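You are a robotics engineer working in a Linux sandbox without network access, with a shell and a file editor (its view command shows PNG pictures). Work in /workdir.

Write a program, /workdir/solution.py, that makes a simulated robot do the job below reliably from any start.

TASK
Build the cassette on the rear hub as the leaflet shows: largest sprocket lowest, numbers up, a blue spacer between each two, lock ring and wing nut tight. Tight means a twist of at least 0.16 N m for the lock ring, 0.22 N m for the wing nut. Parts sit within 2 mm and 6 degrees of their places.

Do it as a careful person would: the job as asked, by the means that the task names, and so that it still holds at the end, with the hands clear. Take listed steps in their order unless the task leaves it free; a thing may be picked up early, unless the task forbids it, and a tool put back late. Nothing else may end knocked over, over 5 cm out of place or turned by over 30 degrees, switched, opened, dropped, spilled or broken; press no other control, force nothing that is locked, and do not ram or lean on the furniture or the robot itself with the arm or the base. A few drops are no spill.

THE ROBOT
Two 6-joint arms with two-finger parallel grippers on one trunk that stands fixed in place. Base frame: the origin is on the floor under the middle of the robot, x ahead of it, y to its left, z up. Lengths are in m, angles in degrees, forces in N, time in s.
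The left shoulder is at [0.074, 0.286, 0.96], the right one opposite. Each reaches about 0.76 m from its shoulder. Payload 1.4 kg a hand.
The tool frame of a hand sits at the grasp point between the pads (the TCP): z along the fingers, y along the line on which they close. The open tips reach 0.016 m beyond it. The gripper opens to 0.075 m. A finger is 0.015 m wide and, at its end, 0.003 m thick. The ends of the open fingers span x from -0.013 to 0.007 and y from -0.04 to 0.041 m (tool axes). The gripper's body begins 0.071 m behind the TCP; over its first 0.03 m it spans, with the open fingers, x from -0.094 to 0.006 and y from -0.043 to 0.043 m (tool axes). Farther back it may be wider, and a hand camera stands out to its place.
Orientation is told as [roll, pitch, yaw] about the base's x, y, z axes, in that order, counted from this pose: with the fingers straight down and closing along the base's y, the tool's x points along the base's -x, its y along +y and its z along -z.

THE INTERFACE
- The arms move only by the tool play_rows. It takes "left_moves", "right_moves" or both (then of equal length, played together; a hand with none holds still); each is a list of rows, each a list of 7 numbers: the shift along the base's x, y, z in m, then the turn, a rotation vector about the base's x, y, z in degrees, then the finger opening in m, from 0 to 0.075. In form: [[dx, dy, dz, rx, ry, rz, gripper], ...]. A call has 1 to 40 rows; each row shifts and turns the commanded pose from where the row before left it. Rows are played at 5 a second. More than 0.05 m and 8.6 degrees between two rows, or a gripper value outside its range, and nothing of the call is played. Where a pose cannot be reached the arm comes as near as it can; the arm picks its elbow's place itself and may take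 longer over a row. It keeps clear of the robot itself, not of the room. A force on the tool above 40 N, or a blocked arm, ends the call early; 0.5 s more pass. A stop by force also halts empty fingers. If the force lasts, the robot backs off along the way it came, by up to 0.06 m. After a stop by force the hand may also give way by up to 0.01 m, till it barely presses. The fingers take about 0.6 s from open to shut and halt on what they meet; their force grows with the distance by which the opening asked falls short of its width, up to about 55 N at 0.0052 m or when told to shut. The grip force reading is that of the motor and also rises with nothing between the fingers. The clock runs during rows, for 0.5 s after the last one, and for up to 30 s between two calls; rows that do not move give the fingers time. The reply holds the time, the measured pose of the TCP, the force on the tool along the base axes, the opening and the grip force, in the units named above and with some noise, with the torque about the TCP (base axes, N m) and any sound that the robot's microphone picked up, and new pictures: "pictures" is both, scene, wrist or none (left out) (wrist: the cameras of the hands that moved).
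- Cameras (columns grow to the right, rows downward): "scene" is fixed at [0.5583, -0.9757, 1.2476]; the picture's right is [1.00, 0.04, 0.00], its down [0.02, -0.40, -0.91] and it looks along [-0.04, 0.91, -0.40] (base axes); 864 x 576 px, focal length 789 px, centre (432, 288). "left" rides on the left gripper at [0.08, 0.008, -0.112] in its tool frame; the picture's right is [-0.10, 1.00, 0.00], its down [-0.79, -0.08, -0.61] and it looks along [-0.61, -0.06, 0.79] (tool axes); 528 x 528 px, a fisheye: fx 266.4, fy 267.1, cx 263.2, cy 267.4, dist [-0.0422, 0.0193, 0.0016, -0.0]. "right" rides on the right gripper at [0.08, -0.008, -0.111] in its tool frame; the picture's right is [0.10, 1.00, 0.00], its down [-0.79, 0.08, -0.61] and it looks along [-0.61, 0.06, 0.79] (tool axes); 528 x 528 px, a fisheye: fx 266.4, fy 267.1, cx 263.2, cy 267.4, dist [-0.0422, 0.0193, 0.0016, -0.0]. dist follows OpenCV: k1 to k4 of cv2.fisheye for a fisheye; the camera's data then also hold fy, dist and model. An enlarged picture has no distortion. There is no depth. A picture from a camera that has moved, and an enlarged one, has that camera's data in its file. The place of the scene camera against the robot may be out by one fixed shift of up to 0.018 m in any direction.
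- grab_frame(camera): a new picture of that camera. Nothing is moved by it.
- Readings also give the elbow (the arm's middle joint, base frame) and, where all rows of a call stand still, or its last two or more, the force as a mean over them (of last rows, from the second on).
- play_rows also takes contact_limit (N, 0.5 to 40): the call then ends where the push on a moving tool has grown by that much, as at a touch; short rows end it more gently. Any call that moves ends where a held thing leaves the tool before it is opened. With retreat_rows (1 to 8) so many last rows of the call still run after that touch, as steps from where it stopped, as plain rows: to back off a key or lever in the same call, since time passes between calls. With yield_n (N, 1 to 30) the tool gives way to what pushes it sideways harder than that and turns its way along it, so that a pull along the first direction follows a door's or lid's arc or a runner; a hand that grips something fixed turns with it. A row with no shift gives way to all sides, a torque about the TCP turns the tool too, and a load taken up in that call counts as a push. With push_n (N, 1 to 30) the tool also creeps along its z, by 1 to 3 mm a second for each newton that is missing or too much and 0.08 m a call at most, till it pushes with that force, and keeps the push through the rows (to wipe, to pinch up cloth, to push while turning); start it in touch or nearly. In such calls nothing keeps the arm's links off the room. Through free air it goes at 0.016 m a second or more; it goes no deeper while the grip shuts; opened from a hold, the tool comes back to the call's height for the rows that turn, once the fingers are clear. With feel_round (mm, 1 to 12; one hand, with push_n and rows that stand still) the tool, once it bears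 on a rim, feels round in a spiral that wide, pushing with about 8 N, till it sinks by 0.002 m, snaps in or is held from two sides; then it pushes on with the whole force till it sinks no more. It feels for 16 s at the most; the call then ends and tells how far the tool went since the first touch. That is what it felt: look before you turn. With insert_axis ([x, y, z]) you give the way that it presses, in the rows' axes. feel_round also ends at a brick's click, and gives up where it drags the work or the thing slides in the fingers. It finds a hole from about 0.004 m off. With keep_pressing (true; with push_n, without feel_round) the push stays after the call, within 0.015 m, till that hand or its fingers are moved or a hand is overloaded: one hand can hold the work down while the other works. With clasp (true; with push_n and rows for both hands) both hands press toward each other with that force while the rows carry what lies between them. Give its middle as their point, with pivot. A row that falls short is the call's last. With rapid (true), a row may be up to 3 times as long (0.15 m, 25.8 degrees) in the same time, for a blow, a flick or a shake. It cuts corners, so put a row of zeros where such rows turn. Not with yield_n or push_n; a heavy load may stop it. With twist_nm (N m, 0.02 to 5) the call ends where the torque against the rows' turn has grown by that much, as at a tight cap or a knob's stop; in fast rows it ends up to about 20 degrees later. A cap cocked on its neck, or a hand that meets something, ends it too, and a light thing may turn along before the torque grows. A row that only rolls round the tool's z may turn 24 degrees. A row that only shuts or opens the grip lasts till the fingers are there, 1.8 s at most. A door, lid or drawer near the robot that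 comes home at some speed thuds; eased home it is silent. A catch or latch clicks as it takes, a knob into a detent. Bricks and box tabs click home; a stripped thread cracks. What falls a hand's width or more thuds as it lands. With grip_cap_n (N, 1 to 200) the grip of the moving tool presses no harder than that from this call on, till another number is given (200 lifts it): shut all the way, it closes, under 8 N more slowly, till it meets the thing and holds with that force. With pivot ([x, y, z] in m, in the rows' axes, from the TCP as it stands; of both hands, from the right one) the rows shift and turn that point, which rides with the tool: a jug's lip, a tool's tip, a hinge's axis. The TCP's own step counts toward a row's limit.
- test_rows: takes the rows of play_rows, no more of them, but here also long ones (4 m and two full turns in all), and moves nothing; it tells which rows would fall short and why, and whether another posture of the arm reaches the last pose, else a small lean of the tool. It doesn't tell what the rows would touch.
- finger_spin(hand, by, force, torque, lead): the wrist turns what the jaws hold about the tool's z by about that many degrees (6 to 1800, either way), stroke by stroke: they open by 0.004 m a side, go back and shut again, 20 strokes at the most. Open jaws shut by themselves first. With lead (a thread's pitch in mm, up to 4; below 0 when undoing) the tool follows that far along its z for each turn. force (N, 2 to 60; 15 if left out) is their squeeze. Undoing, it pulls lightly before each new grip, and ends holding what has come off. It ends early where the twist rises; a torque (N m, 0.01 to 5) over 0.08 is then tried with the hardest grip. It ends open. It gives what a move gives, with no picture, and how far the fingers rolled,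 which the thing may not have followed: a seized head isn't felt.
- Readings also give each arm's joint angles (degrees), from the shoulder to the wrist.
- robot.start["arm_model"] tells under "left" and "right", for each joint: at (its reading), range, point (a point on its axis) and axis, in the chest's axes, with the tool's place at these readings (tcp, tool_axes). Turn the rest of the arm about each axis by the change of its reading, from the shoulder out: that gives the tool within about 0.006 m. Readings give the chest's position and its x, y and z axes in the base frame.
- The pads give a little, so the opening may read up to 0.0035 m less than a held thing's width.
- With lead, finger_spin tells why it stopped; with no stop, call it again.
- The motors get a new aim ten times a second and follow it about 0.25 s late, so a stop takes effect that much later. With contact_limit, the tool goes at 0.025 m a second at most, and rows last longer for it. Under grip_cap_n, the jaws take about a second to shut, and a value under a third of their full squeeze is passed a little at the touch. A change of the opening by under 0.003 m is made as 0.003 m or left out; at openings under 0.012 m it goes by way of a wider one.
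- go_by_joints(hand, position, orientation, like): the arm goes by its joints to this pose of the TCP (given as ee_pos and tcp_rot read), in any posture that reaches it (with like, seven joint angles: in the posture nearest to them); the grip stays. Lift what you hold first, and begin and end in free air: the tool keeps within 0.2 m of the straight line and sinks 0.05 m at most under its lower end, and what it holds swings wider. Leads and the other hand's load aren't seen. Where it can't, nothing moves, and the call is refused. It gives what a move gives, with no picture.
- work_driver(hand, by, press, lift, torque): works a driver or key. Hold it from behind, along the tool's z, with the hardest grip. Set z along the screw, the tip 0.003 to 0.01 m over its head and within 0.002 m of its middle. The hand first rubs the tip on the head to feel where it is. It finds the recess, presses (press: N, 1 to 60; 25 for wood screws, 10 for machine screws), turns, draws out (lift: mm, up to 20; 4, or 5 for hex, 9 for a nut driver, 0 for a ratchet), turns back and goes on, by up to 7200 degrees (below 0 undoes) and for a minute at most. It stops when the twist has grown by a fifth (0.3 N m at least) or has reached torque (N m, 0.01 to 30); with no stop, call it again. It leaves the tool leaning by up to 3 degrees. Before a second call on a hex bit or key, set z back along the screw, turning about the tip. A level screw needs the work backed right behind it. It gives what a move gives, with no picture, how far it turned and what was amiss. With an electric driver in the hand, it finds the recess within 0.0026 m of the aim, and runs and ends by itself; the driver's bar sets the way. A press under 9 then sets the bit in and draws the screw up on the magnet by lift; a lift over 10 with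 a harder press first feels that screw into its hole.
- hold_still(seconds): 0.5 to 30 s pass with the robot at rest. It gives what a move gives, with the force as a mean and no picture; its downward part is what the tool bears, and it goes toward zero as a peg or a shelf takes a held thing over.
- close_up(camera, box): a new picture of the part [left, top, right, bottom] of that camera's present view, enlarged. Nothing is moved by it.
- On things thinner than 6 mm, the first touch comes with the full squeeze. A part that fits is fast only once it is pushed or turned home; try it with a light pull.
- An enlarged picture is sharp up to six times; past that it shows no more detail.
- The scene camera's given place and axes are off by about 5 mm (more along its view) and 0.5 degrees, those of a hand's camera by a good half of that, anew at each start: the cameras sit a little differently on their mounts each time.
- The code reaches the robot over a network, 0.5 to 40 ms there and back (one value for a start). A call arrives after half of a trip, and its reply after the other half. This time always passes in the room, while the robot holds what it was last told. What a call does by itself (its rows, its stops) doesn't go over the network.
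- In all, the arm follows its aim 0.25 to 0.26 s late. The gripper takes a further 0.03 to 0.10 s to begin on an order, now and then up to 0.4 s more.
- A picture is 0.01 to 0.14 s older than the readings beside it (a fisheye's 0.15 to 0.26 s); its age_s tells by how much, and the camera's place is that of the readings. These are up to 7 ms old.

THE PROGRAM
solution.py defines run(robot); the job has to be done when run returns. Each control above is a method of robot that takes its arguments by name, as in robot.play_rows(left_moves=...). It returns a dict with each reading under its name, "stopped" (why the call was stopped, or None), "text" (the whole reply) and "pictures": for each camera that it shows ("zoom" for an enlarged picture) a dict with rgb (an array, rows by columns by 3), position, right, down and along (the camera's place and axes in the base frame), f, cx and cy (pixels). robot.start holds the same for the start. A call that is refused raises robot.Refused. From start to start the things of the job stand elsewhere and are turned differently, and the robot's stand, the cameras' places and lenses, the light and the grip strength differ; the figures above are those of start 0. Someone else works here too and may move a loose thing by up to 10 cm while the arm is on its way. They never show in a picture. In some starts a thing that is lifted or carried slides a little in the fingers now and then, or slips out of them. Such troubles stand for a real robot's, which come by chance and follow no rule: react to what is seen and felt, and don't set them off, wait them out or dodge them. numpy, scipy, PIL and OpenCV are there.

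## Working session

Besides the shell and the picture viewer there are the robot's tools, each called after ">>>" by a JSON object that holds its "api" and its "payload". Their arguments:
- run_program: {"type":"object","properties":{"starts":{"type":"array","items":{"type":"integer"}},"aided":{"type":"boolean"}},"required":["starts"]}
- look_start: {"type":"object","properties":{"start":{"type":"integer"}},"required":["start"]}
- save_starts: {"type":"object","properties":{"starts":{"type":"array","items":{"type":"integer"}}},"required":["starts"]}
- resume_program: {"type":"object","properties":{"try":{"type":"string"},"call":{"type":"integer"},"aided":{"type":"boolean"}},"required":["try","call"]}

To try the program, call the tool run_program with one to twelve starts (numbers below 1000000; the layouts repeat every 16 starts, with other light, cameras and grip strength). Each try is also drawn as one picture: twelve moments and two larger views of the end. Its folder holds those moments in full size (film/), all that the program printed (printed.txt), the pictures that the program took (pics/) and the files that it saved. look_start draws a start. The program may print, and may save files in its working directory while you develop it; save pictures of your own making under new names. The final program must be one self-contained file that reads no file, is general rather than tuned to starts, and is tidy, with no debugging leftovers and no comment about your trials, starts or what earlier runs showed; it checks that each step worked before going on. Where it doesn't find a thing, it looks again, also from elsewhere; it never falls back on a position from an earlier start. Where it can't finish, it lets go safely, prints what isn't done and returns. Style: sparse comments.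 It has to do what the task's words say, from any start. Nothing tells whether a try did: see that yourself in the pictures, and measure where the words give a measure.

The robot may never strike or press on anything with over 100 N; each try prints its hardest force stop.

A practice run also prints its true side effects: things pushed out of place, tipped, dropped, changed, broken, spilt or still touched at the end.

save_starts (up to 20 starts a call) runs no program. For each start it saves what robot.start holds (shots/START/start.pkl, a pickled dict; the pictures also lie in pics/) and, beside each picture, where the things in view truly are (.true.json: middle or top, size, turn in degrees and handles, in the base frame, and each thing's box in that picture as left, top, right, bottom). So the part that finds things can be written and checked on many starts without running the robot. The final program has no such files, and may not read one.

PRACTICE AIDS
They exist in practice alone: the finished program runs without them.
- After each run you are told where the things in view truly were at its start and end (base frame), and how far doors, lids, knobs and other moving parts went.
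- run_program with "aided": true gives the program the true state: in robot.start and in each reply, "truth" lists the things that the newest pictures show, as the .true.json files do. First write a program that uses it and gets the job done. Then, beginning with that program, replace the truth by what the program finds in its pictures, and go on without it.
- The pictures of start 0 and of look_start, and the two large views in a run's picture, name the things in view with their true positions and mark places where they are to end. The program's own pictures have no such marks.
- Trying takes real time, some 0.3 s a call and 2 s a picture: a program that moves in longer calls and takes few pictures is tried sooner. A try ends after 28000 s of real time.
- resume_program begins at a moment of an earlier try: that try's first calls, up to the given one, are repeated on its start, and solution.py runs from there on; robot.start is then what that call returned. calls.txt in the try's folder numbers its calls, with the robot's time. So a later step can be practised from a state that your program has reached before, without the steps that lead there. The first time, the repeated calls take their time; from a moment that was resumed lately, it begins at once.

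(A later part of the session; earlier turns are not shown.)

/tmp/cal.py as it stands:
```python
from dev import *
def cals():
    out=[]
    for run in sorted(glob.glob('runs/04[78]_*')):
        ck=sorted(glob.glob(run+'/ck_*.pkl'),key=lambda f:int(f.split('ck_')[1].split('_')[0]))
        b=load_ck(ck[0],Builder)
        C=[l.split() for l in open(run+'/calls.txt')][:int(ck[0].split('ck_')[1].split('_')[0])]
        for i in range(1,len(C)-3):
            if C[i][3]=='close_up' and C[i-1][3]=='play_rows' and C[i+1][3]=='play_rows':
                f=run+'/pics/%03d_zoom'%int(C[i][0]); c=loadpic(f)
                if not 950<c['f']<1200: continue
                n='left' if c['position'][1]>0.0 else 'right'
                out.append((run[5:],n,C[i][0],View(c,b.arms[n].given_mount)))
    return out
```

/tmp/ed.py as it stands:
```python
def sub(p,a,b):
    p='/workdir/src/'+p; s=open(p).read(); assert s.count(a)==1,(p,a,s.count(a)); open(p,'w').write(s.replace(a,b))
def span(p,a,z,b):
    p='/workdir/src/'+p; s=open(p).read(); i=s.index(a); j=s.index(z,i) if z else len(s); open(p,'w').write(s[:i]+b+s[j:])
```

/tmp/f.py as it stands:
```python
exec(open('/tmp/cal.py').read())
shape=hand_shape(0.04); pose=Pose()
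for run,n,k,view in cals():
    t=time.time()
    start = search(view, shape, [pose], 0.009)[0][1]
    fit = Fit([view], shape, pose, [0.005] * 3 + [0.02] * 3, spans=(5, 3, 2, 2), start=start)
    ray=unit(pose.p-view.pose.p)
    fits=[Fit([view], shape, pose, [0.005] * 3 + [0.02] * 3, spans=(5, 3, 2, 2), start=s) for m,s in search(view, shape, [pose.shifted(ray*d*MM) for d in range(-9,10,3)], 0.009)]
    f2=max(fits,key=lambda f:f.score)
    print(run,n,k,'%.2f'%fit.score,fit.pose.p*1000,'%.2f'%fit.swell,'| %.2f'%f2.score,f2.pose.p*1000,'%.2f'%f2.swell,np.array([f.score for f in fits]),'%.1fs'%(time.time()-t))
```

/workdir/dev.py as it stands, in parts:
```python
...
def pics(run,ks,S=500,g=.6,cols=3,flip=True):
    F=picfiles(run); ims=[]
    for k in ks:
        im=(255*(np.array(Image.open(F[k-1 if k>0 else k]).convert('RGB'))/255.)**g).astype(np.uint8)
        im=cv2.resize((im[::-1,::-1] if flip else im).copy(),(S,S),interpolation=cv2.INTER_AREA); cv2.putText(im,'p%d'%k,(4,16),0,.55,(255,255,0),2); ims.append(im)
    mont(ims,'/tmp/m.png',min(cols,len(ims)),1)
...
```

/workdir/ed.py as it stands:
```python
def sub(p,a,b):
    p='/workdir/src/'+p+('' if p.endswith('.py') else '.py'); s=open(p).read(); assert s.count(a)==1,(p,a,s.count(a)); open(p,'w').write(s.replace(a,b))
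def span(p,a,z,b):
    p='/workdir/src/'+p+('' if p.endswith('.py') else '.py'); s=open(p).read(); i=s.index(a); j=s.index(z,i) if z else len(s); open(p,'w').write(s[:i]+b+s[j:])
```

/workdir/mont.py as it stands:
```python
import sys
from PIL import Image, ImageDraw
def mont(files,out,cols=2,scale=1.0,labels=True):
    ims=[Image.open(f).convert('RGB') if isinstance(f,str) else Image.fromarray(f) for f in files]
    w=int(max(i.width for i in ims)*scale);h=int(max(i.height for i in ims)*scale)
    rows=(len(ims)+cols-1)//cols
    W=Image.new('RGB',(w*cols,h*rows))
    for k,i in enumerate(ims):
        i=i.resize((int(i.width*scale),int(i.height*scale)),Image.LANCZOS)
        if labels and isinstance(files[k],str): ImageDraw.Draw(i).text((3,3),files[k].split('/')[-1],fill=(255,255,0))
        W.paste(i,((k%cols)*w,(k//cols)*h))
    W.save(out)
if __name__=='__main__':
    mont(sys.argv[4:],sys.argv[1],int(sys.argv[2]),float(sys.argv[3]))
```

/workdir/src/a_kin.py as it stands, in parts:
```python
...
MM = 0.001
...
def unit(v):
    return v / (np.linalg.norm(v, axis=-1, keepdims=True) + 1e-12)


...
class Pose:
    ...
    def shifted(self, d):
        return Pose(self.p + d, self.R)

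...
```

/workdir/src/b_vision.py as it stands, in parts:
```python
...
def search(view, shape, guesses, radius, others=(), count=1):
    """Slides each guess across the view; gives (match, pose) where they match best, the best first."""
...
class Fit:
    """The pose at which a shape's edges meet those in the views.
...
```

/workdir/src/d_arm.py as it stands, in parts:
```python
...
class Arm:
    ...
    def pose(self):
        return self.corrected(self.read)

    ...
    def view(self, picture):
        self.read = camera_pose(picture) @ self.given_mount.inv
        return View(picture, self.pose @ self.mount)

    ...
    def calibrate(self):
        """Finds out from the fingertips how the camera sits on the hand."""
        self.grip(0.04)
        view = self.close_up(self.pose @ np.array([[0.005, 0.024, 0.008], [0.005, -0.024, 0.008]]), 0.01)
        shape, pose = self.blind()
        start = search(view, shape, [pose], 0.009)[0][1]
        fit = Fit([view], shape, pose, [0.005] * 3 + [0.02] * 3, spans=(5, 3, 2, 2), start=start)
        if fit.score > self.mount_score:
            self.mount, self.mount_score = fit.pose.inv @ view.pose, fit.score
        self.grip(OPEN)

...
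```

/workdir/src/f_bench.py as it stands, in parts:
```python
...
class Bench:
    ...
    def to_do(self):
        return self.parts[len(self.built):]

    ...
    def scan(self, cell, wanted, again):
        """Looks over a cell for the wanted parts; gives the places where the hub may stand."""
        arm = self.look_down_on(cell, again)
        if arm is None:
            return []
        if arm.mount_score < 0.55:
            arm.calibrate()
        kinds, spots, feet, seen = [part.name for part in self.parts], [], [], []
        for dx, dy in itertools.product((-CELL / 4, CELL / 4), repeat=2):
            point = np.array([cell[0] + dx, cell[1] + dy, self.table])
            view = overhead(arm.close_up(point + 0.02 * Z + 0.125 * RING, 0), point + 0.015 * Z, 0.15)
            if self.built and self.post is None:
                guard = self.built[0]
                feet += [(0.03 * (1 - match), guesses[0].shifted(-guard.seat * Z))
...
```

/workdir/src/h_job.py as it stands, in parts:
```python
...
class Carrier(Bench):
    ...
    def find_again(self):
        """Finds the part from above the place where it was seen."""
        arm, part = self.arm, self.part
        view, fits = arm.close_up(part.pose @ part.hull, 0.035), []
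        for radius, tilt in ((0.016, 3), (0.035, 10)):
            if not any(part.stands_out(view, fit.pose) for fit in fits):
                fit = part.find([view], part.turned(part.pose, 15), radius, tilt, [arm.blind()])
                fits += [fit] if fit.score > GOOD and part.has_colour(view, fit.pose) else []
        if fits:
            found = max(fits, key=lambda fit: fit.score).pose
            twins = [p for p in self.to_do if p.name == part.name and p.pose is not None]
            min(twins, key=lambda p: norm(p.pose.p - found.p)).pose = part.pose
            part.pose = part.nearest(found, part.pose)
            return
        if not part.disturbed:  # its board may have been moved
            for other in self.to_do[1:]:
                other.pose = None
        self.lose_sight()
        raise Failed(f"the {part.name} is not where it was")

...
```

```bash
cd /workdir && sed -i "s|f=run+'/pics/%03d_zoom'%int(C\[i\]\[0\]); c=loadpic(f)|f=picfiles(run)[sum(c[3]=='close_up' for c in C[:i])]; c=loadpic(f)|" /tmp/cal.py && timeout 570 python3 - < /tmp/f.py
```

```text
047_start416 left 4 0.70 [-1.64  0.38  3.88] 0.51 | 0.71 [-1.53  0.38  3.81] 0.61 [0.7  0.71 0.69 0.7  0.17 0.4  0.39] 0.1s
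047_start416 right 41 0.67 [ 4.59  0.17 -3.88] 0.67 | 0.70 [ 4.58  0.17 -4.4 ] 0.97 [0.68 0.7  0.68 0.7  0.4  0.39 0.38] 0.2s
047_start417 left 4 0.68 [ 5.77 -0.28 -1.11] 0.85 | 0.68 [ 5.73 -0.28 -1.09] 0.82 [0.67 0.68 0.67 0.67 0.42 0.3  0.29] 0.2s
047_start417 right 38 0.68 [ 0.3  -1.85 -4.55] 0.75 | 0.68 [ 0.3  -1.85 -4.51] 0.73 [0.67 0.66 0.68 0.67 0.68 0.38 0.38] 0.2s
047_start419 left 4 0.57 [ 2.17  0.46 -2.4 ] -0.15 | 0.63 [ 1.88  0.47 -3.74] 0.37 [0.61 0.62 0.62 0.63 0.36 0.38 0.33] 0.1s
047_start419 right 39 0.33 [ 2.41 -0.01 -2.42] 0.16 | 0.67 [ 3.1  -0.37 -5.38] 0.80 [0.65 0.65 0.67 0.33 0.32 0.31 0.31] 0.2s
047_start419 right 56 0.75 [ 3.15 -0.39 -5.06] 0.64 | 0.76 [ 3.09 -0.39 -5.23] 0.71 [0.76 0.76 0.75 0.34 0.32 0.35 0.36] 0.2s
047_start421 left 4 0.61 [ 1.36  2.87 -0.82] 0.29 | 0.67 [ 1.11  2.86 -1.39] 0.41 [0.65 0.6  0.67 0.37 0.15 0.35 0.34] 0.2s
047_start421 right 38 0.31 [ 1.62  0.77 -2.81] 0.23 | 0.64 [ 2.58  0.26 -6.29] 0.71 [0.64 0.64 0.64 0.31 0.27 0.33 0.31] 0.2s
047_start421 right 60 0.42 [ 1.65  0.75 -3.03] 0.21 | 0.70 [ 2.64  0.27 -6.22] 0.66 [0.68 0.67 0.7  0.35 0.36 0.33 0.37] 0.2s
047_start422 left 4 0.68 [ 3.79 -1.78  0.34] 1.06 | 0.71 [ 3.78 -1.78  0.59] 0.93 [0.67 0.65 0.44 0.67 0.22 0.71 0.28] 0.2s
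047_start422 right 40 0.34 [-2.22  0.31  2.05] 0.04 | 0.66 [ 3.32 -1.71 -9.31] 0.79 [0.65 0.66 0.35 0.38 0.35 0.31 0.32] 0.1s
047_start422 right 54 0.39 [-0.5  -2.44 -0.78] 0.12 | 0.70 [ 3.28 -1.72 -9.27] 0.90 [0.69 0.7  0.38 0.46 0.48 0.37 0.37] 0.1s
047_start422 right 74 0.32 [-1.96  0.25  1.49] 0.08 | 0.70 [ 3.39 -1.69 -9.41] 0.84 [0.69 0.7  0.32 0.61 0.31 0.31 0.32] 0.2s
047_start422 right 85 0.40 [-2.01  0.23  1.54] -0.13 | 0.68 [ 3.53 -1.7  -9.09] 0.78 [0.68 0.62 0.46 0.36 0.36 0.39 0.35] 0.2s
047_start423 left 4 0.34 [ 4.48 -0.16 -1.95] 0.01 | 0.70 [ 5.34  0.24 -5.29] 0.87 [0.69 0.68 0.7  0.35 0.31 0.33 0.34] 0.2s
047_start423 left 18 0.49 [ 4.62  0.34 -2.24] 0.06 | 0.70 [ 5.05  0.21 -5.11] 0.56 [0.7  0.7  0.7  0.48 0.32 0.38 0.38] 0.2s
047_start423 right 43 0.69 [ 0.13 -0.51 -2.06] 0.60 | 0.68 [ 0.14 -0.51 -2.06] 0.60 [0.68 0.68 0.68 0.36 0.68 0.41 0.37] 0.2s
047_start424 left 4 0.55 [ 3.82  1.8  -3.25] -0.18 | 0.59 [ 3.69  1.8  -4.52] 0.38 [0.59 0.59 0.56 0.56 0.32 0.33 0.32] 0.1s
047_start424 left 16 0.47 [ 2.94  2.02 -1.81] 0.35 | 0.68 [ 3.49  1.77 -4.68] 0.35 [0.66 0.68 0.63 0.42 0.45 0.43 0.41] 0.2s
047_start424 right 42 0.69 [-0.49 -3.27 -2.86] 0.36 | 0.68 [-0.49 -3.27 -2.87] 0.37 [0.67 0.68 0.68 0.41 0.41 0.35 0.33] 0.2s
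047_start426 left 4 0.65 [ 3.03  0.2  -0.48] 0.72 | 0.67 [ 2.73  0.19 -0.41] 0.53 [0.67 0.66 0.66 0.66 0.18 0.41 0.43] 0.2s
047_start426 right 41 0.66 [ 0.87  2.25 -3.06] 0.53 | 0.66 [ 0.86  2.25 -3.05] 0.52 [0.65 0.66 0.66 0.5  0.29 0.31 0.31] 0.2s
047_start427 left 4 0.69 [-0.21 -0.5  -0.03] 0.69 | 0.70 [-0.12 -0.5  -0.09] 0.78 [0.69 0.7  0.68 0.7  0.35 0.37 0.38] 0.1s
047_start427 right 39 0.31 [ 0.88  1.49 -3.63] -0.08 | 0.58 [ 1.7   1.14 -5.56] -0.02 [0.58 0.57 0.51 0.32 0.42 0.41 0.41] 0.1s
047_start427 right 55 0.39 [ 0.74  1.63 -3.15] 0.12 | 0.61 [ 1.31  1.14 -7.1 ] 0.48 [0.59 0.6  0.61 0.25 0.41 0.4  0.4 ] 0.1s
047_start428 left 4 0.63 [ 2.35 -2.18  2.8 ] 0.48 | 0.63 [ 2.29 -2.18  2.87] 0.41 [0.63 0.62 0.62 0.15 0.41 0.37 0.36] 0.1s
047_start428 right 39 0.57 [-2.51  1.05 -1.91] 0.28 | 0.66 [-2.9   1.07 -2.6 ] 0.36 [0.58 0.66 0.57 0.56 0.34 0.4  0.31] 0.1s
047_start429 left 4 0.66 [2.13 0.13 1.51] 0.77 | 0.67 [1.87 0.12 1.69] 0.51 [0.67 0.67 0.67 0.49 0.17 0.41 0.41] 0.1s
047_start429 right 40 0.66 [ 0.37 -1.52 -4.19] 0.89 | 0.68 [ 0.46 -1.52 -4.19] 0.93 [0.68 0.66 0.6  0.37 0.33 0.37 0.31] 0.2s
047_start431 left 4 0.63 [ 3.55  0.39 -0.72] 0.33 | 0.62 [ 3.55  0.39 -0.71] 0.32 [0.62 0.62 0.62 0.36 0.41 0.39 0.4 ] 0.2s
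047_start431 right 43 0.59 [ 3.67 -0.1  -3.54] 0.72 | 0.60 [ 3.72 -0.1  -3.47] 0.71 [0.56 0.56 0.57 0.6  0.33 0.28 0.32] 0.2s
048_start432 left 4 0.44 [ 2.97 -0.31 -1.19] -0.16 | 0.67 [ 3.98 -0.46 -5.58] 0.80 [0.67 0.66 0.62 0.44 0.4  0.4  0.4 ] 0.2s
048_start432 left 14 0.37 [ 3.24 -0.78 -2.55] -0.12 | 0.68 [ 3.93 -0.42 -5.73] 0.76 [0.68 0.67 0.68 0.38 0.4  0.37 0.37] 0.2s
048_start432 right 46 0.69 [-2.6   0.09 -0.02] 0.68 | 0.70 [-2.28  0.07 -0.29] 1.02 [0.7  0.7  0.7  0.66 0.4  0.37 0.39] 0.2s
048_start434 left 4 0.73 [ 4.25  3.02 -4.02] 1.02 | 0.73 [ 4.2   3.02 -4.08] 1.01 [0.73 0.73 0.46 0.46 0.39 0.37 0.39] 0.2s
048_start434 right 43 0.59 [ 1.23 -1.85 -2.69] 0.47 | 0.61 [ 1.29 -1.86 -2.58] 0.47 [0.61 0.59 0.6  0.16 0.33 0.28 0.27] 0.2s
048_start437 left 4 0.65 [ 1.79  2.89 -0.21] 0.65 | 0.68 [ 2.16  2.91 -0.18] 0.88 [0.65 0.66 0.4  0.65 0.39 0.68 0.32] 0.1s
048_start437 right 38 0.56 [ 0.14 -1.16 -2.33] 0.37 | 0.61 [ 0.03 -1.16 -3.09] 0.72 [0.61 0.55 0.6  0.38 0.57 0.38 0.39] 0.2s
048_start438 left 4 0.67 [ 4.84 -0.12 -4.44] 0.90 | 0.66 [ 4.88 -0.12 -4.43] 0.92 [0.64 0.65 0.65 0.66 0.33 0.29 0.33] 0.1s
048_start438 right 38 0.66 [-0.89 -0.27 -3.51] 0.69 | 0.68 [-0.94 -0.27 -3.59] 0.71 [0.65 0.68 0.65 0.58 0.34 0.31 0.31] 0.1s
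048_start439 left 4 0.68 [-0.83  0.53  2.8 ] 0.22 | 0.68 [-0.91  0.52  2.84] 0.15 [0.67 0.68 0.68 0.68 0.66 0.38 0.38] 0.1s
048_start439 right 41 0.30 [ 2.32 -3.07  4.69] 0.12 | 0.67 [ 6.73 -4.54 -4.69] 0.76 [0.67 0.66 0.67 0.32 0.29 0.35 0.36] 0.1s
048_start439 right 61 0.32 [ 4.47 -5.12  2.  ] 0.01 | 0.63 [ 6.59 -4.54 -4.66] 0.71 [0.63 0.62 0.38 0.32 0.3  0.33 0.27] 0.1s
048_start439 right 73 0.24 [ 4.18 -4.47  4.31] 0.03 | 0.71 [ 6.46 -4.54 -4.71] 0.76 [0.71 0.69 0.55 0.41 0.4  0.38 0.38] 0.1s
048_start439 right 85 0.32 [ 2.87 -3.28  4.14] 0.00 | 0.70 [ 6.49 -4.56 -4.67] 0.78 [0.7  0.7  0.7  0.36 0.35 0.34 0.34] 0.2s
048_start440 left 4 0.66 [0.33 0.2  2.26] 0.80 | 0.67 [0.44 0.21 2.55] 0.74 [0.65 0.65 0.66 0.64 0.36 0.35 0.67] 0.2s
048_start440 right 39 0.55 [ 2.67 -2.8  -1.61] -0.03 | 0.54 [ 2.59 -2.8  -1.46] -0.17 [0.53 0.53 0.5  0.54 0.19 0.2  0.54] 0.2s
048_start440 right 59 0.56 [ 2.51 -2.78 -1.41] -0.14 | 0.56 [ 2.46 -2.78 -1.31] -0.25 [0.54 0.52 0.4  0.56 0.42 0.31 0.39] 0.2s
048_start445 left 4 0.67 [-0.78  0.28  5.61] 0.58 | 0.69 [-0.53  0.29  5.41] 0.85 [0.68 0.67 0.69 0.66 0.4  0.38 0.38] 0.2s
048_start445 right 39 0.37 [ 3.76  0.34 -1.1 ] 0.05 | 0.68 [ 4.98 -0.18 -4.96] 0.79 [0.61 0.59 0.68 0.38 0.36 0.32 0.31] 0.2s
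048_start445 right 55 0.36 [ 3.83  0.27 -1.14] 0.20 | 0.67 [ 4.52 -0.2  -4.66] 0.46 [0.6  0.67 0.65 0.4  0.38 0.39 0.38] 0.3s
048_start448 left 4 0.69 [2.98 1.44 0.41] 0.81 | 0.70 [2.58 1.42 0.74] 0.39 [0.69 0.7  0.7  0.7  0.33 0.16 0.33] 0.2s
048_start448 right 41 0.65 [0.26 0.46 0.38] 0.31 | 0.67 [0.01 0.47 0.52] 0.09 [0.65 0.64 0.64 0.67 0.65 0.36 0.37] 0.1s
048_start453 left 4 0.69 [-0.83 -2.69  1.94] 0.54 | 0.71 [-0.64 -2.68  1.86] 0.69 [0.71 0.69 0.7  0.69 0.48 0.41 0.39] 0.1s
048_start453 right 39 0.66 [-1.58 -0.42 -4.26] 0.95 | 0.65 [-1.57 -0.42 -4.29] 0.97 [0.65 0.57 0.65 0.37 0.65 0.38 0.31] 0.2s
048_start455 left 4 0.69 [ 1.31  2.5  -3.87] 0.77 | 0.70 [ 1.36  2.5  -3.89] 0.82 [0.68 0.68 0.7  0.68 0.69 0.32 0.31] 0.2s
048_start455 right 39 0.67 [ 0.9   0.34 -1.74] 0.45 | 0.68 [ 0.9   0.34 -1.73] 0.44 [0.68 0.68 0.68 0.37 0.66 0.37 0.37] 0.2s
```

```bash
cd /workdir && python3 - <<'E'
exec(open('/workdir/ed.py').read())
sub('d_arm','''        start = search(view, shape, [pose], 0.009)[0][1]
        fit = Fit([view], shape, pose, [0.005] * 3 + [0.02] * 3, spans=(5, 3, 2, 2), start=start)
''','''        guesses = [pose.shifted(unit(pose.p - view.pose.p) * depth * MM) for depth in range(-18, 11, 2)]
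        fit = max((Fit([view], shape, pose, [0.005] * 3 + [0.02] * 3, spans=(5, 3, 2, 2), start=start)
                   for _, start in search(view, shape, guesses, 0.01)), key=lambda fit: fit.score)
''')
sub('f_bench','arm.mount_score < 0.55','arm.mount_score < 0.6')
sub('h_job','''            for other in self.to_do[1:]:
                other.pose = None
''','''            for other in self.to_do:
                other.pose = other.pose if other is part else None
''')
E
grep -v "settle" runs/048_start438/log.txt | sed -n 1,60p | cut -c1-170; echo; grep -v "settle" runs/048_start455/log.txt | sed -n 1,60p | cut -c1-170; cat exp/e25.py
```

```text
[p57 46.6s] HUB 0.86 [578.65 147.61 890.37] yaw 162.1 tilt [-0.04 -0.94]
[p57 46.6s] CK 82 p0
[p57 46.6s] ===== 16-tooth sprocket right shuffle 685 0
[p59 56.4s] close 0.93 [ 2.64 -0.05 -0.19] yaw -0.3 tilt [-0.07 -0.1 ]
[p60 60.6s] close 0.92 [-1.58 -0.69  0.13] yaw 0.1 tilt [-0.    0.01]
[p60 63.5s]   sank True [-0.65 -0.96  0.65  0.05  0.29 -0.2 ]
[p61 64.2s]   down 0.90 [ 0.52 -1.25 -1.26] tipped 0.0
[p61 65.7s]   w 66.7 of 68.5
[p62 68.6s]   held 0.88 [0.51 0.43 0.09] yaw 0.1 tilt [-0.07 -0.04] w 66.7 corner [ 1.09  0.11 -2.32]
[p62 70.5s] TRUTH sixteen tooth sprocket [ 651. -107.  781.] -90.0
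[p62 72.3s] TRUTH sixteen tooth sprocket [ 647. -108.  773.] -90.0
[p62 83.7s] TRUTH sixteen tooth sprocket [ 653. -105.  762.] -90.0
[p62 86.8s] ===== 16-tooth sprocket right shuffle 685 0
[p64 92.6s] close 0.93 [-0.83 -0.59 -0.  ] yaw 0.1 tilt [-0.    0.13]
[p65 96.7s] close 0.94 [-0.71 -0.18 -0.13] yaw 0.0 tilt [-0.02  0.03]
[p65 101.1s]   sank True [ 0.5   0.35 -0.32  0.06 -0.36 -0.14]
[p66 101.8s]   down 0.92 [ 0.03 -0.31  0.85] tipped 0.0
[p66 103.2s]   w 66.7 of 68.5
[p67 106.1s]   held 0.89 [-0.76  0.52  0.24] yaw 0.3 tilt [-0.02 -0.08] w 66.7 corner [ 0.98  0.45 -4.23]
[p67 108.0s] TRUTH sixteen tooth sprocket [ 655. -104.  783.] -89.0
[p67 109.9s] TRUTH sixteen tooth sprocket [ 653. -104.  771.] -90.0
[p67 115.5s] TRUTH sixteen tooth sprocket [ 659. -102.  762.] -90.0
[p67 118.8s] ===== 16-tooth sprocket right shuffle 685 0
[p69 124.6s] close 0.92 [ 0.51  0.14 -0.42] yaw -0.1 tilt [-0.06  0.03]
[p70 129.9s] close 0.91 [ 1.02 -0.16  0.09] yaw -0.1 tilt [-0.   -0.01]
[p70 132.8s]   sank True [ 0.67  0.62  0.37  0.14 -0.1   0.09]
[p71 134.2s]   down 0.90 [-0.11  0.65  0.32] tipped 0.0
[p71 135.8s]   w 66.7 of 68.5
[p72 138.7s]   held 0.88 [-0.99  0.41  0.37] yaw -0.1 tilt [ 0.12 -0.34] w 66.7 corner [ 0.74  0.79 -3.63]
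[p72 140.6s] TRUTH sixteen tooth sprocket [ 664. -101.  783.] -90.0
[p72 142.5s] TRUTH sixteen tooth sprocket [ 659. -100.  773.] -89.0
[p72 150.9s] TRUTH sixteen tooth sprocket [ 665. -100.  762.] -89.0
[p72 154.0s] ===== 21-tooth sprocket left shuffle 280 0
[p74 161.9s] close 0.91 [-0.48  0.79 -0.  ] yaw -0.1 tilt [ 0.05 -0.08]
[p75 172.9s] close 0.90 [-0.08 -0.15  0.24] yaw 0.0 tilt [-0.   -0.05]
[p75 176.6s]   sank True [-0.52 -0.97  0.04 -0.05  0.19 -0.06]
[p76 178.0s]   down 0.93 [0.97 0.55 0.18] tipped 0.0
[p76 179.6s]   w 25.1 of 28.0
[p77 182.5s]   held 0.88 [-0.8   0.82  0.31] yaw -0.1 tilt [ 0.06 -0.18] w 25.1 corner [-27.49   9.82  -5.8 ]
[p77 190.4s] TRUTH twenty-one tooth sprocket [643.  10. 782.] -90.0
[p77 192.3s] TRUTH twenty-one tooth sprocket [640.  12. 773.] -90.0
[p77 203.0s] CK 254 q
[p77 203.0s] ===== wing nut left lean 52 yaw 270 slant 0
[p79 212.0s] close 0.77 [ 0.95  0.64 -0.17] yaw -2.1 tilt [-0.17  0.19]
[p80 217.3s] close 0.75 [-1.27 -0.1   0.36] yaw 1.6 tilt [ 0.17 -0.11]
[p81 221.9s] close 0.73 [ 0.22 -0.66  0.06] yaw -3.1 tilt [-0.23 -0.01]
[p81 225.4s]   sank True [ 0.16 -1.27  1.12 -0.32 -0.17  3.29]
[p82 226.8s]   down 0.73 [-1.01  1.03  0.53] tipped 0.1
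[p82 229.5s]   w 48.0 of 49.3
[p83 232.6s]   held 0.69 [-0.41 -0.62  0.8 ] yaw -0.4 tilt [-0.28  0.38] w 48.0 corner [ 0.35  0.26 10.18]
[p84 238.1s]   held 0.83 [0.1  1.16 0.16] yaw 0.5 tilt [1.63 0.29] w 48.0 corner [ 0.19 -0.61 10.04]
[p84 238.1s]   site 0.78 [-1.51 -2.89  0.44] yaw 0.4 tilt [-0.49 -0.07]
[p84 238.1s]     at [ 0.21  5.39 50.8 ] yaw -90.5 tilt [-0.05 -1.41] [ 2.8 -1.4 -0.5]
[p85 241.0s]   held 0.71 [-0.08 -0.65 -0.04] yaw 0.6 tilt [0.05 0.38] w 48.0 corner [ 0.21  0.04 10.09]
[p85 241.0s]   site 0.81 [ 0.22  0.54 -0.09] yaw -0.0 tilt [-0.    0.09]
[p85 241.0s]     at [-2.5   1.38 45.14] yaw -89.6 tilt [-0.31 -0.19] [ 2.  -0.7  0.7]
[p86 255.0s]   held 0.74 [-0.03 -0.21 -0.02] yaw 0.7 tilt [ 0.22 -0.02] w 48.0 corner [ 0.25  0.29 10.11]
[p86 255.0s]   site 0.75 [ 0.23  1.51 -0.66] yaw -0.1 tilt [-0.01 -0.13]
[p86 255.0s]     at [ 0.14 -0.49 28.06] yaw -89.6 tilt [-0.67 -0.16] [-1.1 -0.4 -0.1]
[p87 259.5s]   held 0.75 [-0.02  0.1   0.03] yaw 0.1 tilt [-0.05  0.05] w 48.0 corner [ 0.26  0.17 10.08]

[p58 50.3s] HUB 0.88 [391.6  147.21 891.24] yaw -91.7 tilt [-0.05 -0.95]
[p58 50.3s] CK 85 p0
[p58 50.3s] ===== wing nut right shuffle 130 -50
[p60 60.6s] close 0.77 [0.32 4.1  0.78] yaw -9.3 tilt [ 0.57 -0.61]
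[p61 63.0s] close 0.70 [ 2.17  1.64 -0.16] yaw -17.0 tilt [0.86 0.11]
[p62 71.6s] close 0.75 [-2.15 -0.01 -0.72] yaw -0.7 tilt [-1.28  0.46]
[p63 77.5s] close 0.71 [0.01 0.85 0.74] yaw -1.2 tilt [-1.45 -1.08]
[p63 82.2s]   sank False [ 4.27  0.95 11.14  3.12 -0.92 -0.2 ]
[p63 82.2s] TROUBLE something keeps the fingers from the wing nut
[p63 85.4s] ===== wing nut right shuffle 130 -50
[p65 92.5s] close 0.65 [-0.76  3.06 -0.31] yaw -2.3 tilt [ 0.24 -0.03]
[p66 100.1s] close 0.67 [-0.31  0.72  0.45] yaw 0.8 tilt [-1.36 -0.21]
[p66 103.2s]   sank True [-0.4  -1.39  0.7   1.35  1.12 -0.18]
[p67 104.0s]   down 0.60 [ 1.66 -0.87 -1.3 ] tipped 1.2
[p67 111.2s]   w 13.7 of 13.0
[p68 113.5s]   held 0.60 [-0.54 -1.72  1.85] yaw 16.6 tilt [0.43 5.63] w 13.7 corner [-10.02   6.46   5.05]
[p68 127.9s] NO GRASP
[p68 127.9s] CK 157 q
[p69 131.0s] Traceback (most recent call last):
  File "solution.py", line 2226, in run
    checkpoint(b, 'q'); b.mount(p); b.built.clear()
                        ~~~~~~~^^^
  File "solution.py", line 2069, in mount
    if self.advance():
       ~~~~~~~~~~~~^^
  File "solution.py", line 2021, in advance
    self.expected = self.fetch()
                    ~~~~~~~~~~^^
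  File "solution.py", line 1978, in fetch
    if self.move_within_reach():
       ~~~~~~~~~~~~~~~~~~~~~~^^
  File "solution.py", line 1475, in move_within_reach
    self.pick()
    ~~~~~~~~~^^
  File "solution.py", line 1560, in pick
    self.find_again()
    ~~~~~~~~~~~~~~~^^
  File "solution.py", line 1497, in find_again
    self.lose_sight()
    ~~~~~~~~~~~~~~~^^
  File "solution.py", line 1502, in lose_sight
    self.last_seen, part.pose, part.disturbed = part.pose.p, None, True
                                                ^^^^^^^^^^^
AttributeError: 'NoneType' object has no attribute 'p'

class Done(Exception): pass
class Short(Builder):
    strokes = 0
    def twist(self, pose, angle, rate, limit, press=0.0):
        if not press: self.strokes += 1
        if self.strokes > 1: raise Done
        return Builder.twist(self, pose, angle, rate, limit, press)
def shuffle(b, p, holds, turns):
    b.part, b.tried = p, []
    for attempt in range(3):
        try:
            if p.pose is None: b.search_bench()
            middle = (p.pose @ p.middle)[:2]
            for turn in turns:
                move = flat(np.r_[middle, 0], turn) @ Pose(np.r_[-middle, 0])
                def onward(arm, pose, hold):
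                    tool = move @ pose @ hold.tool
                    return easiest(arm, b.room(arm, p, alone=True), [([tool, tool.shifted(ABOVE * Z)], hold.opening, 0)])
                g = b.best_grasp(p.pose, onward, holds)
                if g:
                    b.arm, p.pose, b.hold, _ = g; log('=====', p.name, b.arm.name, 'shuffle %.0f' % (b.hold.width * 1e4), turn)
                    d = p.disturbed; b.pick(); b.put_down(move @ b.source)
                    if not isinstance(p, Tall): p.disturbed = d; b.stands.pop()
                    return
            log('NO GRASP'); return
        except Failed as t: log('TROUBLE', t); b.free_hand()
def run(robot):
    robot=dev_start(robot); b=Short(robot); n = layout(robot)
    try:
        b.survey(b.parts); checkpoint(b, 'p0'); nut = b.parts[19]
        ends = lambda *a: [h for h in holds_for_shifting(*a) if h.force == 25]
        if nut.pose.tilt > 60:
            shuffle(b, nut, ends, (-50, 50, 0)); shuffle(b, nut, holds_from_above, (-30, 30, 0)); nut.disturbed = False
        else:
            for k in (11, 11, 11, 13, 2, 7): shuffle(b, b.parts[k], holds_from_above, (0,)) if k in (11, 7) else None
        for p in ([b.parts[16]] if n == 2 else [b.parts[17]] if n == 1 else []) + ([] if n == 2 else [nut]):
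            checkpoint(b, 'q'); b.mount(p); b.built.clear()
    except Done: log('RESULT caught')
    except Exception: log(traceback.format_exc())
```

```bash
cd /workdir && grep -v "settle" runs/048_start438/log.txt | sed -n 57,110p | grep -v "held\|site" | cut -c1-170; for r in runs/047_* runs/048_*; do echo $r; awk '/===== wing nut.*lean/{f=1} /STROKES/{f=0} f' $r/log.txt | grep -E "  at |MISS|SEAT|TROUB|=====" | cut -c1-110 | tail -22; done
```

```text
[p86 255.0s]     at [ 0.14 -0.49 28.06] yaw -89.6 tilt [-0.67 -0.16] [-1.1 -0.4 -0.1]
[p87 259.5s]     at [-0.1  -0.18 28.03] yaw -89.8 tilt [-0.78 -0.38] [ 2.4 -1.5  1. ]
[p87 259.5s]   MISS 0
[p88 272.4s]     at [ 1.08  1.34 27.97] yaw -89.6 tilt [-0.66 -0.59] [-2.6  1.4 -0.2]
[p88 272.4s]   MISS 1
[p89 286.5s]     at [-2.86  0.22 25.81] yaw -90.0 tilt [-0.13  2.06] [ 0.4 -0.7  1.7]
[p90 295.5s]   eye 0.24 0.75 [-1.48 -0.54 23.05] yaw -91.5 tilt [-1.68 -2.62] hub [ 0.2   0.04 -0.  ] [ 1.2 -0.2  1.8]
[p91 295.5s]   eye 0.29 0.72 [-4.18  0.57 21.2 ] yaw -7.2 tilt [ 0.63 -1.19] hub [ 0.22  0.07 -0.  ] [ 1.2 -0.2  1.8]
[p92 295.5s]   eye 0.30 0.69 [-8.51  5.7  12.63] yaw -89.1 tilt [5.22 0.05] hub [ 0.22  0.07 -0.  ] [ 1.2 -0.2  1.8]
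[p92 295.5s] NOT ON HUB
[p216 426.0s] TROUBLE cannot find the wing nut
[p217 433.1s] FOOT 0.89 [-0.9   2.08  0.  ] yaw -0.3 tilt [ 0.02 -0.01]
[p218 433.1s]   eye 0.16 0.76 [ 2.31  2.18 15.46] yaw -90.5 tilt [-1.13  0.18] hub [ 0.19  2.14 -0.  ] [-3.4 -2.4 -1.2]
[p219 433.1s]   eye 0.25 0.75 [-0.58 -1.29 25.66] yaw -8.3 tilt [-0.93  2.71] hub [ 0.23  2.14 -0.  ] [-3.4 -2.4 -1.2]
[p220 433.1s]   eye 0.23 0.76 [ 4.42  0.75 20.67] yaw -87.5 tilt [-0.63 14.96] hub [ 0.18  2.13 -0.  ] [-3.4 -2.4 -1.2]
[p220 433.1s] NOT ON HUB
[p343 564.8s] TROUBLE cannot find the wing nut
[p344 570.7s] FOOT 0.90 [-0.54  2.22  0.  ] yaw -0.3 tilt [ 0.02 -0.01]
[p345 570.7s]   eye 0.21 0.75 [ 2.12 -2.41 27.11] yaw -83.4 tilt [0.82 1.67] hub [ 0.46  2.29 -0.  ] [-2.2  0.3 -1.2]
[p346 570.7s]   eye 0.26 0.75 [-1.41 -0.96 25.  ] yaw -8.0 tilt [-0.15  2.43] hub [ 0.5   2.28 -0.  ] [-2.2  0.3 -1.2]
[p347 570.7s]   eye 0.22 0.73 [-2.25  3.01 17.14] yaw -88.4 tilt [ 3.92 -4.81] hub [ 0.45  2.27 -0.  ] [-2.2  0.3 -1.2]
[p347 570.7s] NOT ON HUB
[p470 699.0s] TROUBLE cannot find the wing nut
[p470 699.0s] Traceback (most recent call last):
  File "solution.py", line 2226, in run
    checkpoint(b, 'q'); b.mount(p); b.built.clear()
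                        ~~~~~~~^^^
  File "solution.py", line 2069, in mount
    if self.advance():
       ~~~~~~~~~~~~^^
  File "solution.py", line 2026, in advance
    self.search_bench()
    ~~~~~~~~~~~~~~~~~^^
  File "solution.py", line 2015, in search_bench
    self.survey([part for part in self.to_do if part.pose is None], near)
    ~~~~~~~~~~~^^^^^^^^^^^^^^^^^^^^^^^^^^^^^^^^^^^^^^^^^^^^^^^^^^^^^^^^^^
  File "solution.py", line 1183, in survey
    raise Stuck("cannot find the " + ("hub" if self.post is None else parts[0].name))
<run_path>.Stuck: cannot find the wing nut

runs/047_start416
[p307 1856.2s] ===== wing nut right lean 64 yaw 210 slant 0
[p312 1897.8s] TROUBLE stopped in row 1 (right hand): the held thing left the tool; the commanded pose is now 
[p442 2054.7s] TROUBLE cannot find the wing nut
[p577 2210.7s] TROUBLE cannot find the wing nut
[p708 2364.3s] TROUBLE cannot find the wing nut
runs/047_start417
[p326 1968.1s] ===== wing nut right lean 40 yaw 30 slant 0
[p331 1998.2s]     at [  3.47 -10.87  41.39] yaw 27.9 tilt [-0.82  0.89] [-2.6 -1.6 -0.8]
[p332 2001.4s]     at [-1.12 -3.74 37.96] yaw 29.9 tilt [0.09 0.2 ] [-1.7 -0.8 -1.6]
[p333 2012.5s]     at [-0.2   5.12 27.84] yaw 30.2 tilt [0.33 0.22] [1.6 1.6 2.3]
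[p333 2012.5s]   MISS 0
[p334 2024.1s]     at [-1.46  1.45 23.88] yaw 30.3 tilt [ 0.61 -0.05] [-1.7 -0.5 -0.4]
[p335 2044.5s] SEAT wing nut [ 1.32 -1.56  7.78] yaw 32.9 tilt [7.38 3.73]
[p335 2044.5s] ===== wing nut right lean 48 yaw 30 slant 0
[p342 2090.2s]     at [-2.08  3.32 48.1 ] yaw 31.0 tilt [1.41 0.13] [-3.  -1.4 -1.3]
[p343 2093.6s]     at [-0.93  2.6  41.83] yaw 31.2 tilt [ 0.2  -0.09] [-1.1  0.2  0.3]
[p344 2106.7s]     at [-1.99  2.41 24.02] yaw 30.6 tilt [0.75 0.02] [ 1.  -0.1  1.6]
[p345 2122.6s] SEAT wing nut [ 0.49 -0.58  6.02] yaw 38.7 tilt [-0.54 -0.19]
runs/047_start419
[p298 1690.0s] ===== wing nut left lean 48 yaw 160 slant 0
[p303 1719.8s]     at [ 4.06  0.85 50.12] yaw 161.4 tilt [-0.46  3.64] [ 2.3 -0.2  0.8]
[p304 1722.6s]     at [ 5.03  1.22 45.05] yaw 160.9 tilt [0.77 0.73] [ 1.  -1.5  0.3]
[p305 1735.5s]     at [ 1.07  1.16 24.46] yaw 160.7 tilt [-0.3   0.11] [-1.  -0.9  1.8]
[p306 1742.4s] SEAT wing nut [ 0.16 -0.13  6.28] yaw 158.2 tilt [0.43 0.37]
runs/047_start421
[p292 1667.5s] ===== wing nut right lean 64 yaw 230 slant 0
[p295 1691.9s] TROUBLE something keeps the fingers from the wing nut
[p299 1741.2s] ===== wing nut right lean 64 yaw 250 slant 0
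[p304 1783.0s]     at [ 3.3  -2.82 41.06] yaw -112.2 tilt [-0.74 -1.32] [-2.2 -1.5  0.4]
[p305 1785.5s]     at [ 1.5  -0.52 40.71] yaw -110.8 tilt [0.07 0.24] [-1.6 -0.2  0.1]
[p306 1796.6s]     at [ 1.97  2.37 28.83] yaw -108.5 tilt [0.8  0.35] [-0.8 -0.4  1.7]
[p306 1796.6s]   MISS 0
[p307 1811.6s]     at [-2.22  0.13 28.64] yaw -109.0 tilt [0.88 0.88] [-1.8 -0.8  0.2]
[p307 1811.6s]   MISS 1
[p308 1823.2s]     at [ 0.74 -0.55 28.54] yaw -109.2 tilt [-0.75 -1.84] [-1.9 -1.5  0.6]
[p308 1825.1s] TROUBLE stopped in row 1 (right hand): the held thing left the tool; the commanded pose is now 
[p410 1936.6s] TROUBLE cannot find the wing nut
[p511 2044.3s] TROUBLE cannot find the wing nut
[p612 2144.5s] TROUBLE cannot find the wing nut
runs/047_start422
runs/047_start423
[p303 1676.2s] ===== wing nut right lean 76 yaw 230 slant 0
[p306 1699.4s] TROUBLE stopped in row 3 (right hand): the held thing left the tool; the commanded pose is now 
[p311 1706.5s] ===== wing nut right lean 64 yaw 220 slant 0
[p316 1737.3s] TROUBLE something keeps the fingers from the wing nut
[p316 1740.4s] ===== wing nut right lean 76 yaw 220 slant 0
[p319 1756.8s] TROUBLE something keeps the fingers from the wing nut
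[p319 1760.0s] ===== wing nut right lean 88 yaw 220 slant 0
[p324 1790.4s] TROUBLE something keeps the fingers from the wing nut
[p324 1793.5s] ===== wing nut right lean 64 yaw 220 slant 0
[p327 1810.4s] TROUBLE something keeps the fingers from the wing nut
[p327 1813.6s] ===== wing nut right lean 88 yaw 220 slant 0
[p330 1831.0s] TROUBLE something keeps the fingers from the wing nut
[p330 1834.1s] ===== wing nut right lean 76 yaw 220 slant 0
[p335 1864.6s] TROUBLE something keeps the fingers from the wing nut
[p335 1867.8s] ===== wing nut right lean 64 yaw 220 slant 0
[p338 1885.1s] TROUBLE something keeps the fingers from the wing nut
[p338 1889.0s] ===== wing nut right lean 88 yaw 220 slant 0
[p343 1918.3s] TROUBLE something keeps the fingers from the wing nut
[p343 1921.5s] ===== wing nut right lean 76 yaw 220 slant 0
[p348 1949.5s] TROUBLE something keeps the fingers from the wing nut
[p348 1952.7s] ===== wing nut right lean 64 yaw 220 slant 0
[p351 1969.2s] TROUBLE something keeps the fingers from the wing nut
runs/047_start424
[p57 57.4s] ===== wing nut right lean 84 yaw 230 slant 0
[p61 87.9s] TROUBLE dropped
[p111 148.2s] TROUBLE cannot find
runs/047_start426
runs/047_start427
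[p329 1829.2s] ===== wing nut right lean 40 yaw 40 slant 0
[p334 1858.6s]     at [ 2.78 -0.81 37.63] yaw 39.6 tilt [-0.11  0.42] [-2.3 -2.7 -2.3]
[p335 1861.3s]     at [ 2.94 -1.5  37.77] yaw 39.9 tilt [-0.3  -0.03] [-2.7 -3.1 -1.4]
[p336 1874.3s]     at [-1.86  1.75 23.47] yaw 39.9 tilt [0.43 0.56] [2.4 2.6 3. ]
[p337 1889.7s] SEAT wing nut [-0.04  0.04  6.01] yaw 39.9 tilt [-0.28  0.28]
runs/047_start428
runs/047_start429
[p363 2047.6s]     at [-0.78  0.02 27.02] yaw -139.9 tilt [0.87 0.27] [-2.  -2.2  0.9]
[p363 2047.6s]   MISS 2
[p364 2061.0s]     at [ 0.04  0.65 27.  ] yaw -139.8 tilt [1.38 0.92] [-0.6  0.1  2.9]
[p365 2066.1s]     at [-0.08  0.82 27.05] yaw -140.1 tilt [0.97 0.2 ] [1.8 1.9 4.2]
[p365 2066.1s]   MISS 3
[p366 2076.7s]     at [-1.5   1.38 23.66] yaw -139.9 tilt [1.   0.31] [2.5 2.9 3. ]
[p367 2090.3s] SEAT wing nut [ 0.16 -0.19  5.95] yaw -138.7 tilt [-0.3   0.65]
[p391 2147.4s] ===== wing nut right lean 48 yaw 40 slant 0
[p396 2177.1s] TROUBLE something keeps the fingers from the wing nut
[p397 2180.3s] TROUBLE no arm can bring the wing nut to the hub
[p406 2192.3s] ===== wing nut left lean 48 yaw 330 slant 0
[p406 2198.0s] TROUBLE the left arm has no clear way
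[p407 2204.4s] ===== wing nut left lean 48 yaw 330 slant 0
[p407 2207.5s] TROUBLE the left arm has no clear way
[p408 2213.9s] ===== wing nut left lean 48 yaw 330 slant 0
[p408 2216.9s] TROUBLE the left arm has no clear way
[p409 2224.1s] ===== wing nut left lean 48 yaw 330 slant 0
[p409 2227.2s] TROUBLE the left arm has no clear way
[p410 2233.6s] ===== wing nut left lean 48 yaw 330 slant 0
[p410 2236.6s] TROUBLE the left arm has no clear way
[p411 2243.8s] ===== wing nut left lean 48 yaw 330 slant 0
[p411 2246.8s] TROUBLE the left arm has no clear way
runs/047_start431
runs/048_start432
[p72 136.1s] ===== wing nut right lean 75 yaw 200 slant 0
[p78 159.0s]     at [12.56 -2.46 39.32] yaw -158.9 tilt [-0.23 -2.15] [-0.9 -0.4  0.2]
[p79 161.7s]     at [ 3.13 -4.04 34.17] yaw -159.4 tilt [-0.39 -0.63] [-0.6 -1.5 -0.4]
[p80 168.4s]     at [ 0.44 -0.67 24.83] yaw -159.0 tilt [-0.3   0.02] [-2.8 -1.7  2.7]
[p81 173.2s] SEAT wing nut [-0.    0.    6.11] yaw -161.1 tilt [0.07 0.1 ]
runs/048_start434
runs/048_start437
[p68 135.6s] ===== wing nut right lean 75 yaw 240 slant 0
[p74 161.5s]     at [ 6.66 -5.8  39.03] yaw -119.6 tilt [-0.03 -4.37] [ 1.3 -0.2  1. ]
[p75 163.6s]     at [ 0.1  -3.67 38.23] yaw -119.2 tilt [-0.38  0.25] [-1.2 -0.7  0.8]
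[p76 172.3s]     at [ 0.03 -0.14 24.98] yaw -120.4 tilt [-0.62  0.14] [-4.1 -3.8  2.9]
[p77 186.6s] SEAT wing nut [-0.05  0.05  5.99] yaw -118.0 tilt [-0.67  0.57]
runs/048_start438
[p77 203.0s] ===== wing nut left lean 52 yaw 270 slant 0
[p84 238.1s]     at [ 0.21  5.39 50.8 ] yaw -90.5 tilt [-0.05 -1.41] [ 2.8 -1.4 -0.5]
[p85 241.0s]     at [-2.5   1.38 45.14] yaw -89.6 tilt [-0.31 -0.19] [ 2.  -0.7  0.7]
[p86 255.0s]     at [ 0.14 -0.49 28.06] yaw -89.6 tilt [-0.67 -0.16] [-1.1 -0.4 -0.1]
[p87 259.5s]     at [-0.1  -0.18 28.03] yaw -89.8 tilt [-0.78 -0.38] [ 2.4 -1.5  1. ]
[p87 259.5s]   MISS 0
[p88 272.4s]     at [ 1.08  1.34 27.97] yaw -89.6 tilt [-0.66 -0.59] [-2.6  1.4 -0.2]
[p88 272.4s]   MISS 1
[p89 286.5s]     at [-2.86  0.22 25.81] yaw -90.0 tilt [-0.13  2.06] [ 0.4 -0.7  1.7]
[p216 426.0s] TROUBLE cannot find the wing nut
[p343 564.8s] TROUBLE cannot find the wing nut
[p470 699.0s] TROUBLE cannot find the wing nut
runs/048_start439
[p76 174.6s] ===== wing nut right lean 82 yaw 220 slant 0
[p80 192.7s] TROUBLE the fingers missed the wing nut
[p80 195.3s] ===== wing nut right lean 75 yaw 220 slant 0
[p84 211.9s] TROUBLE the fingers missed the wing nut
[p84 214.5s] ===== wing nut right lean 78 yaw 220 slant 0
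[p89 234.1s] TROUBLE the fingers missed the wing nut
[p89 236.7s] ===== wing nut right lean 92 yaw 240 slant 0
[p93 252.1s] TROUBLE the fingers missed the wing nut
[p93 254.7s] ===== wing nut right lean 78 yaw 220 slant 0
[p97 271.2s] TROUBLE the fingers missed the wing nut
[p97 273.8s] ===== wing nut right lean 75 yaw 220 slant 0
[p102 295.3s] TROUBLE the fingers missed the wing nut
[p102 298.0s] ===== wing nut right lean 75 yaw 220 slant 0
[p106 312.8s] TROUBLE the fingers missed the wing nut
[p106 315.4s] ===== wing nut right lean 85 yaw 230 slant 0
[p110 336.7s] TROUBLE the fingers missed the wing nut
[p110 339.3s] ===== wing nut right lean 92 yaw 240 slant 0
[p114 357.8s] TROUBLE the fingers missed the wing nut
[p114 360.5s] ===== wing nut right lean 75 yaw 220 slant 0
[p115 363.6s] TROUBLE the wing nut is not where it was
[p135 394.1s] ===== wing nut right lean 78 yaw 220 slant 0
[p139 421.4s] TROUBLE the fingers missed the wing nut
runs/048_start440
[p68 131.4s] ===== wing nut right lean 75 yaw 240 slant 0
[p74 157.6s]     at [ 5.7   1.9  37.06] yaw -117.4 tilt [-1.66 -3.91] [-0.3 -1.4  1.3]
[p75 159.8s]     at [ 0.57 -1.28 38.8 ] yaw -119.9 tilt [-0.67 -1.11] [-0.8 -1.1  0.4]
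[p76 168.7s]     at [-3.25 -0.4  28.91] yaw -118.8 tilt [1.94 1.45] [-1.   0.6  1.1]
[p76 168.7s]   MISS 0
[p77 181.2s]     at [ 0.32 -0.07 25.05] yaw -118.4 tilt [-0.15 -0.43] [-0.3  0.5  2.2]
[p78 198.4s] SEAT wing nut [-0.03  0.03  5.92] yaw -120.0 tilt [-0.49  0.15]
runs/048_start445
[p86 241.4s] ===== wing nut right lean 36 yaw 220 slant 0
[p93 281.2s]     at [ 9.7   1.45 38.13] yaw -138.9 tilt [-0.36 -1.63] [-1.5 -1.3 -0.5]
[p94 284.0s]     at [ 1.59 -0.27 33.39] yaw -139.3 tilt [-0.37 -0.27] [2.5 0.9 0.1]
[p95 295.5s]     at [-4.14  0.44 28.15] yaw -139.8 tilt [0.84 0.85] [0.3 1.2 3.6]
[p95 295.5s]   MISS 0
[p96 307.6s]     at [-0.77  0.81 24.4 ] yaw -139.3 tilt [-0.18 -0.18] [0.  0.4 3.8]
[p97 321.4s] SEAT wing nut [-0.02  0.03  5.84] yaw -139.6 tilt [-0.87  0.17]
runs/048_start448
[p73 145.3s] ===== wing nut right lean 75 yaw 230 slant 0
[p79 174.8s]     at [11.63  2.07 40.45] yaw -132.2 tilt [-0.04 -3.31] [0.5 0.4 0.8]
[p80 177.9s]     at [ 1.08 -2.41 36.93] yaw -131.0 tilt [-0.12  0.02] [-1.4  0.  -1. ]
[p81 187.3s]     at [-1.5   0.77 26.23] yaw -127.4 tilt [ 1.3  -1.87] [-0.9 -0.4  2. ]
[p82 205.6s] SEAT wing nut [-0.01  0.02  5.83] yaw -128.3 tilt [-0.48  0.26]
runs/048_start453
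[p67 133.0s] ===== wing nut right lean 75 yaw 240 slant 0
[p73 160.5s]     at [ 9.24 -9.35 40.73] yaw -120.2 tilt [ 1.06 -1.46] [ 0.2 -0.4  0. ]
[p74 163.2s]     at [ 0.32 -4.32 38.45] yaw -122.8 tilt [-0.8 -0.7] [-0.9 -1.6  0.8]
[p75 174.9s]     at [ 2.88 -2.31 24.62] yaw -123.4 tilt [ 0.26 -0.04] [-2.9 -4.3  2.4]
[p76 195.9s] SEAT wing nut [-0.03  0.03  5.87] yaw -115.4 tilt [-1.51  0.62]
runs/048_start455
```

```bash
cd /workdir && cat > /tmp/f.py <<'E'
from dev import *
pics('runs/048_start455',[59,63,64,67,68,69],S=480)
E
timeout 100 python3 - < /tmp/f.py
```

```text
(no output)
```

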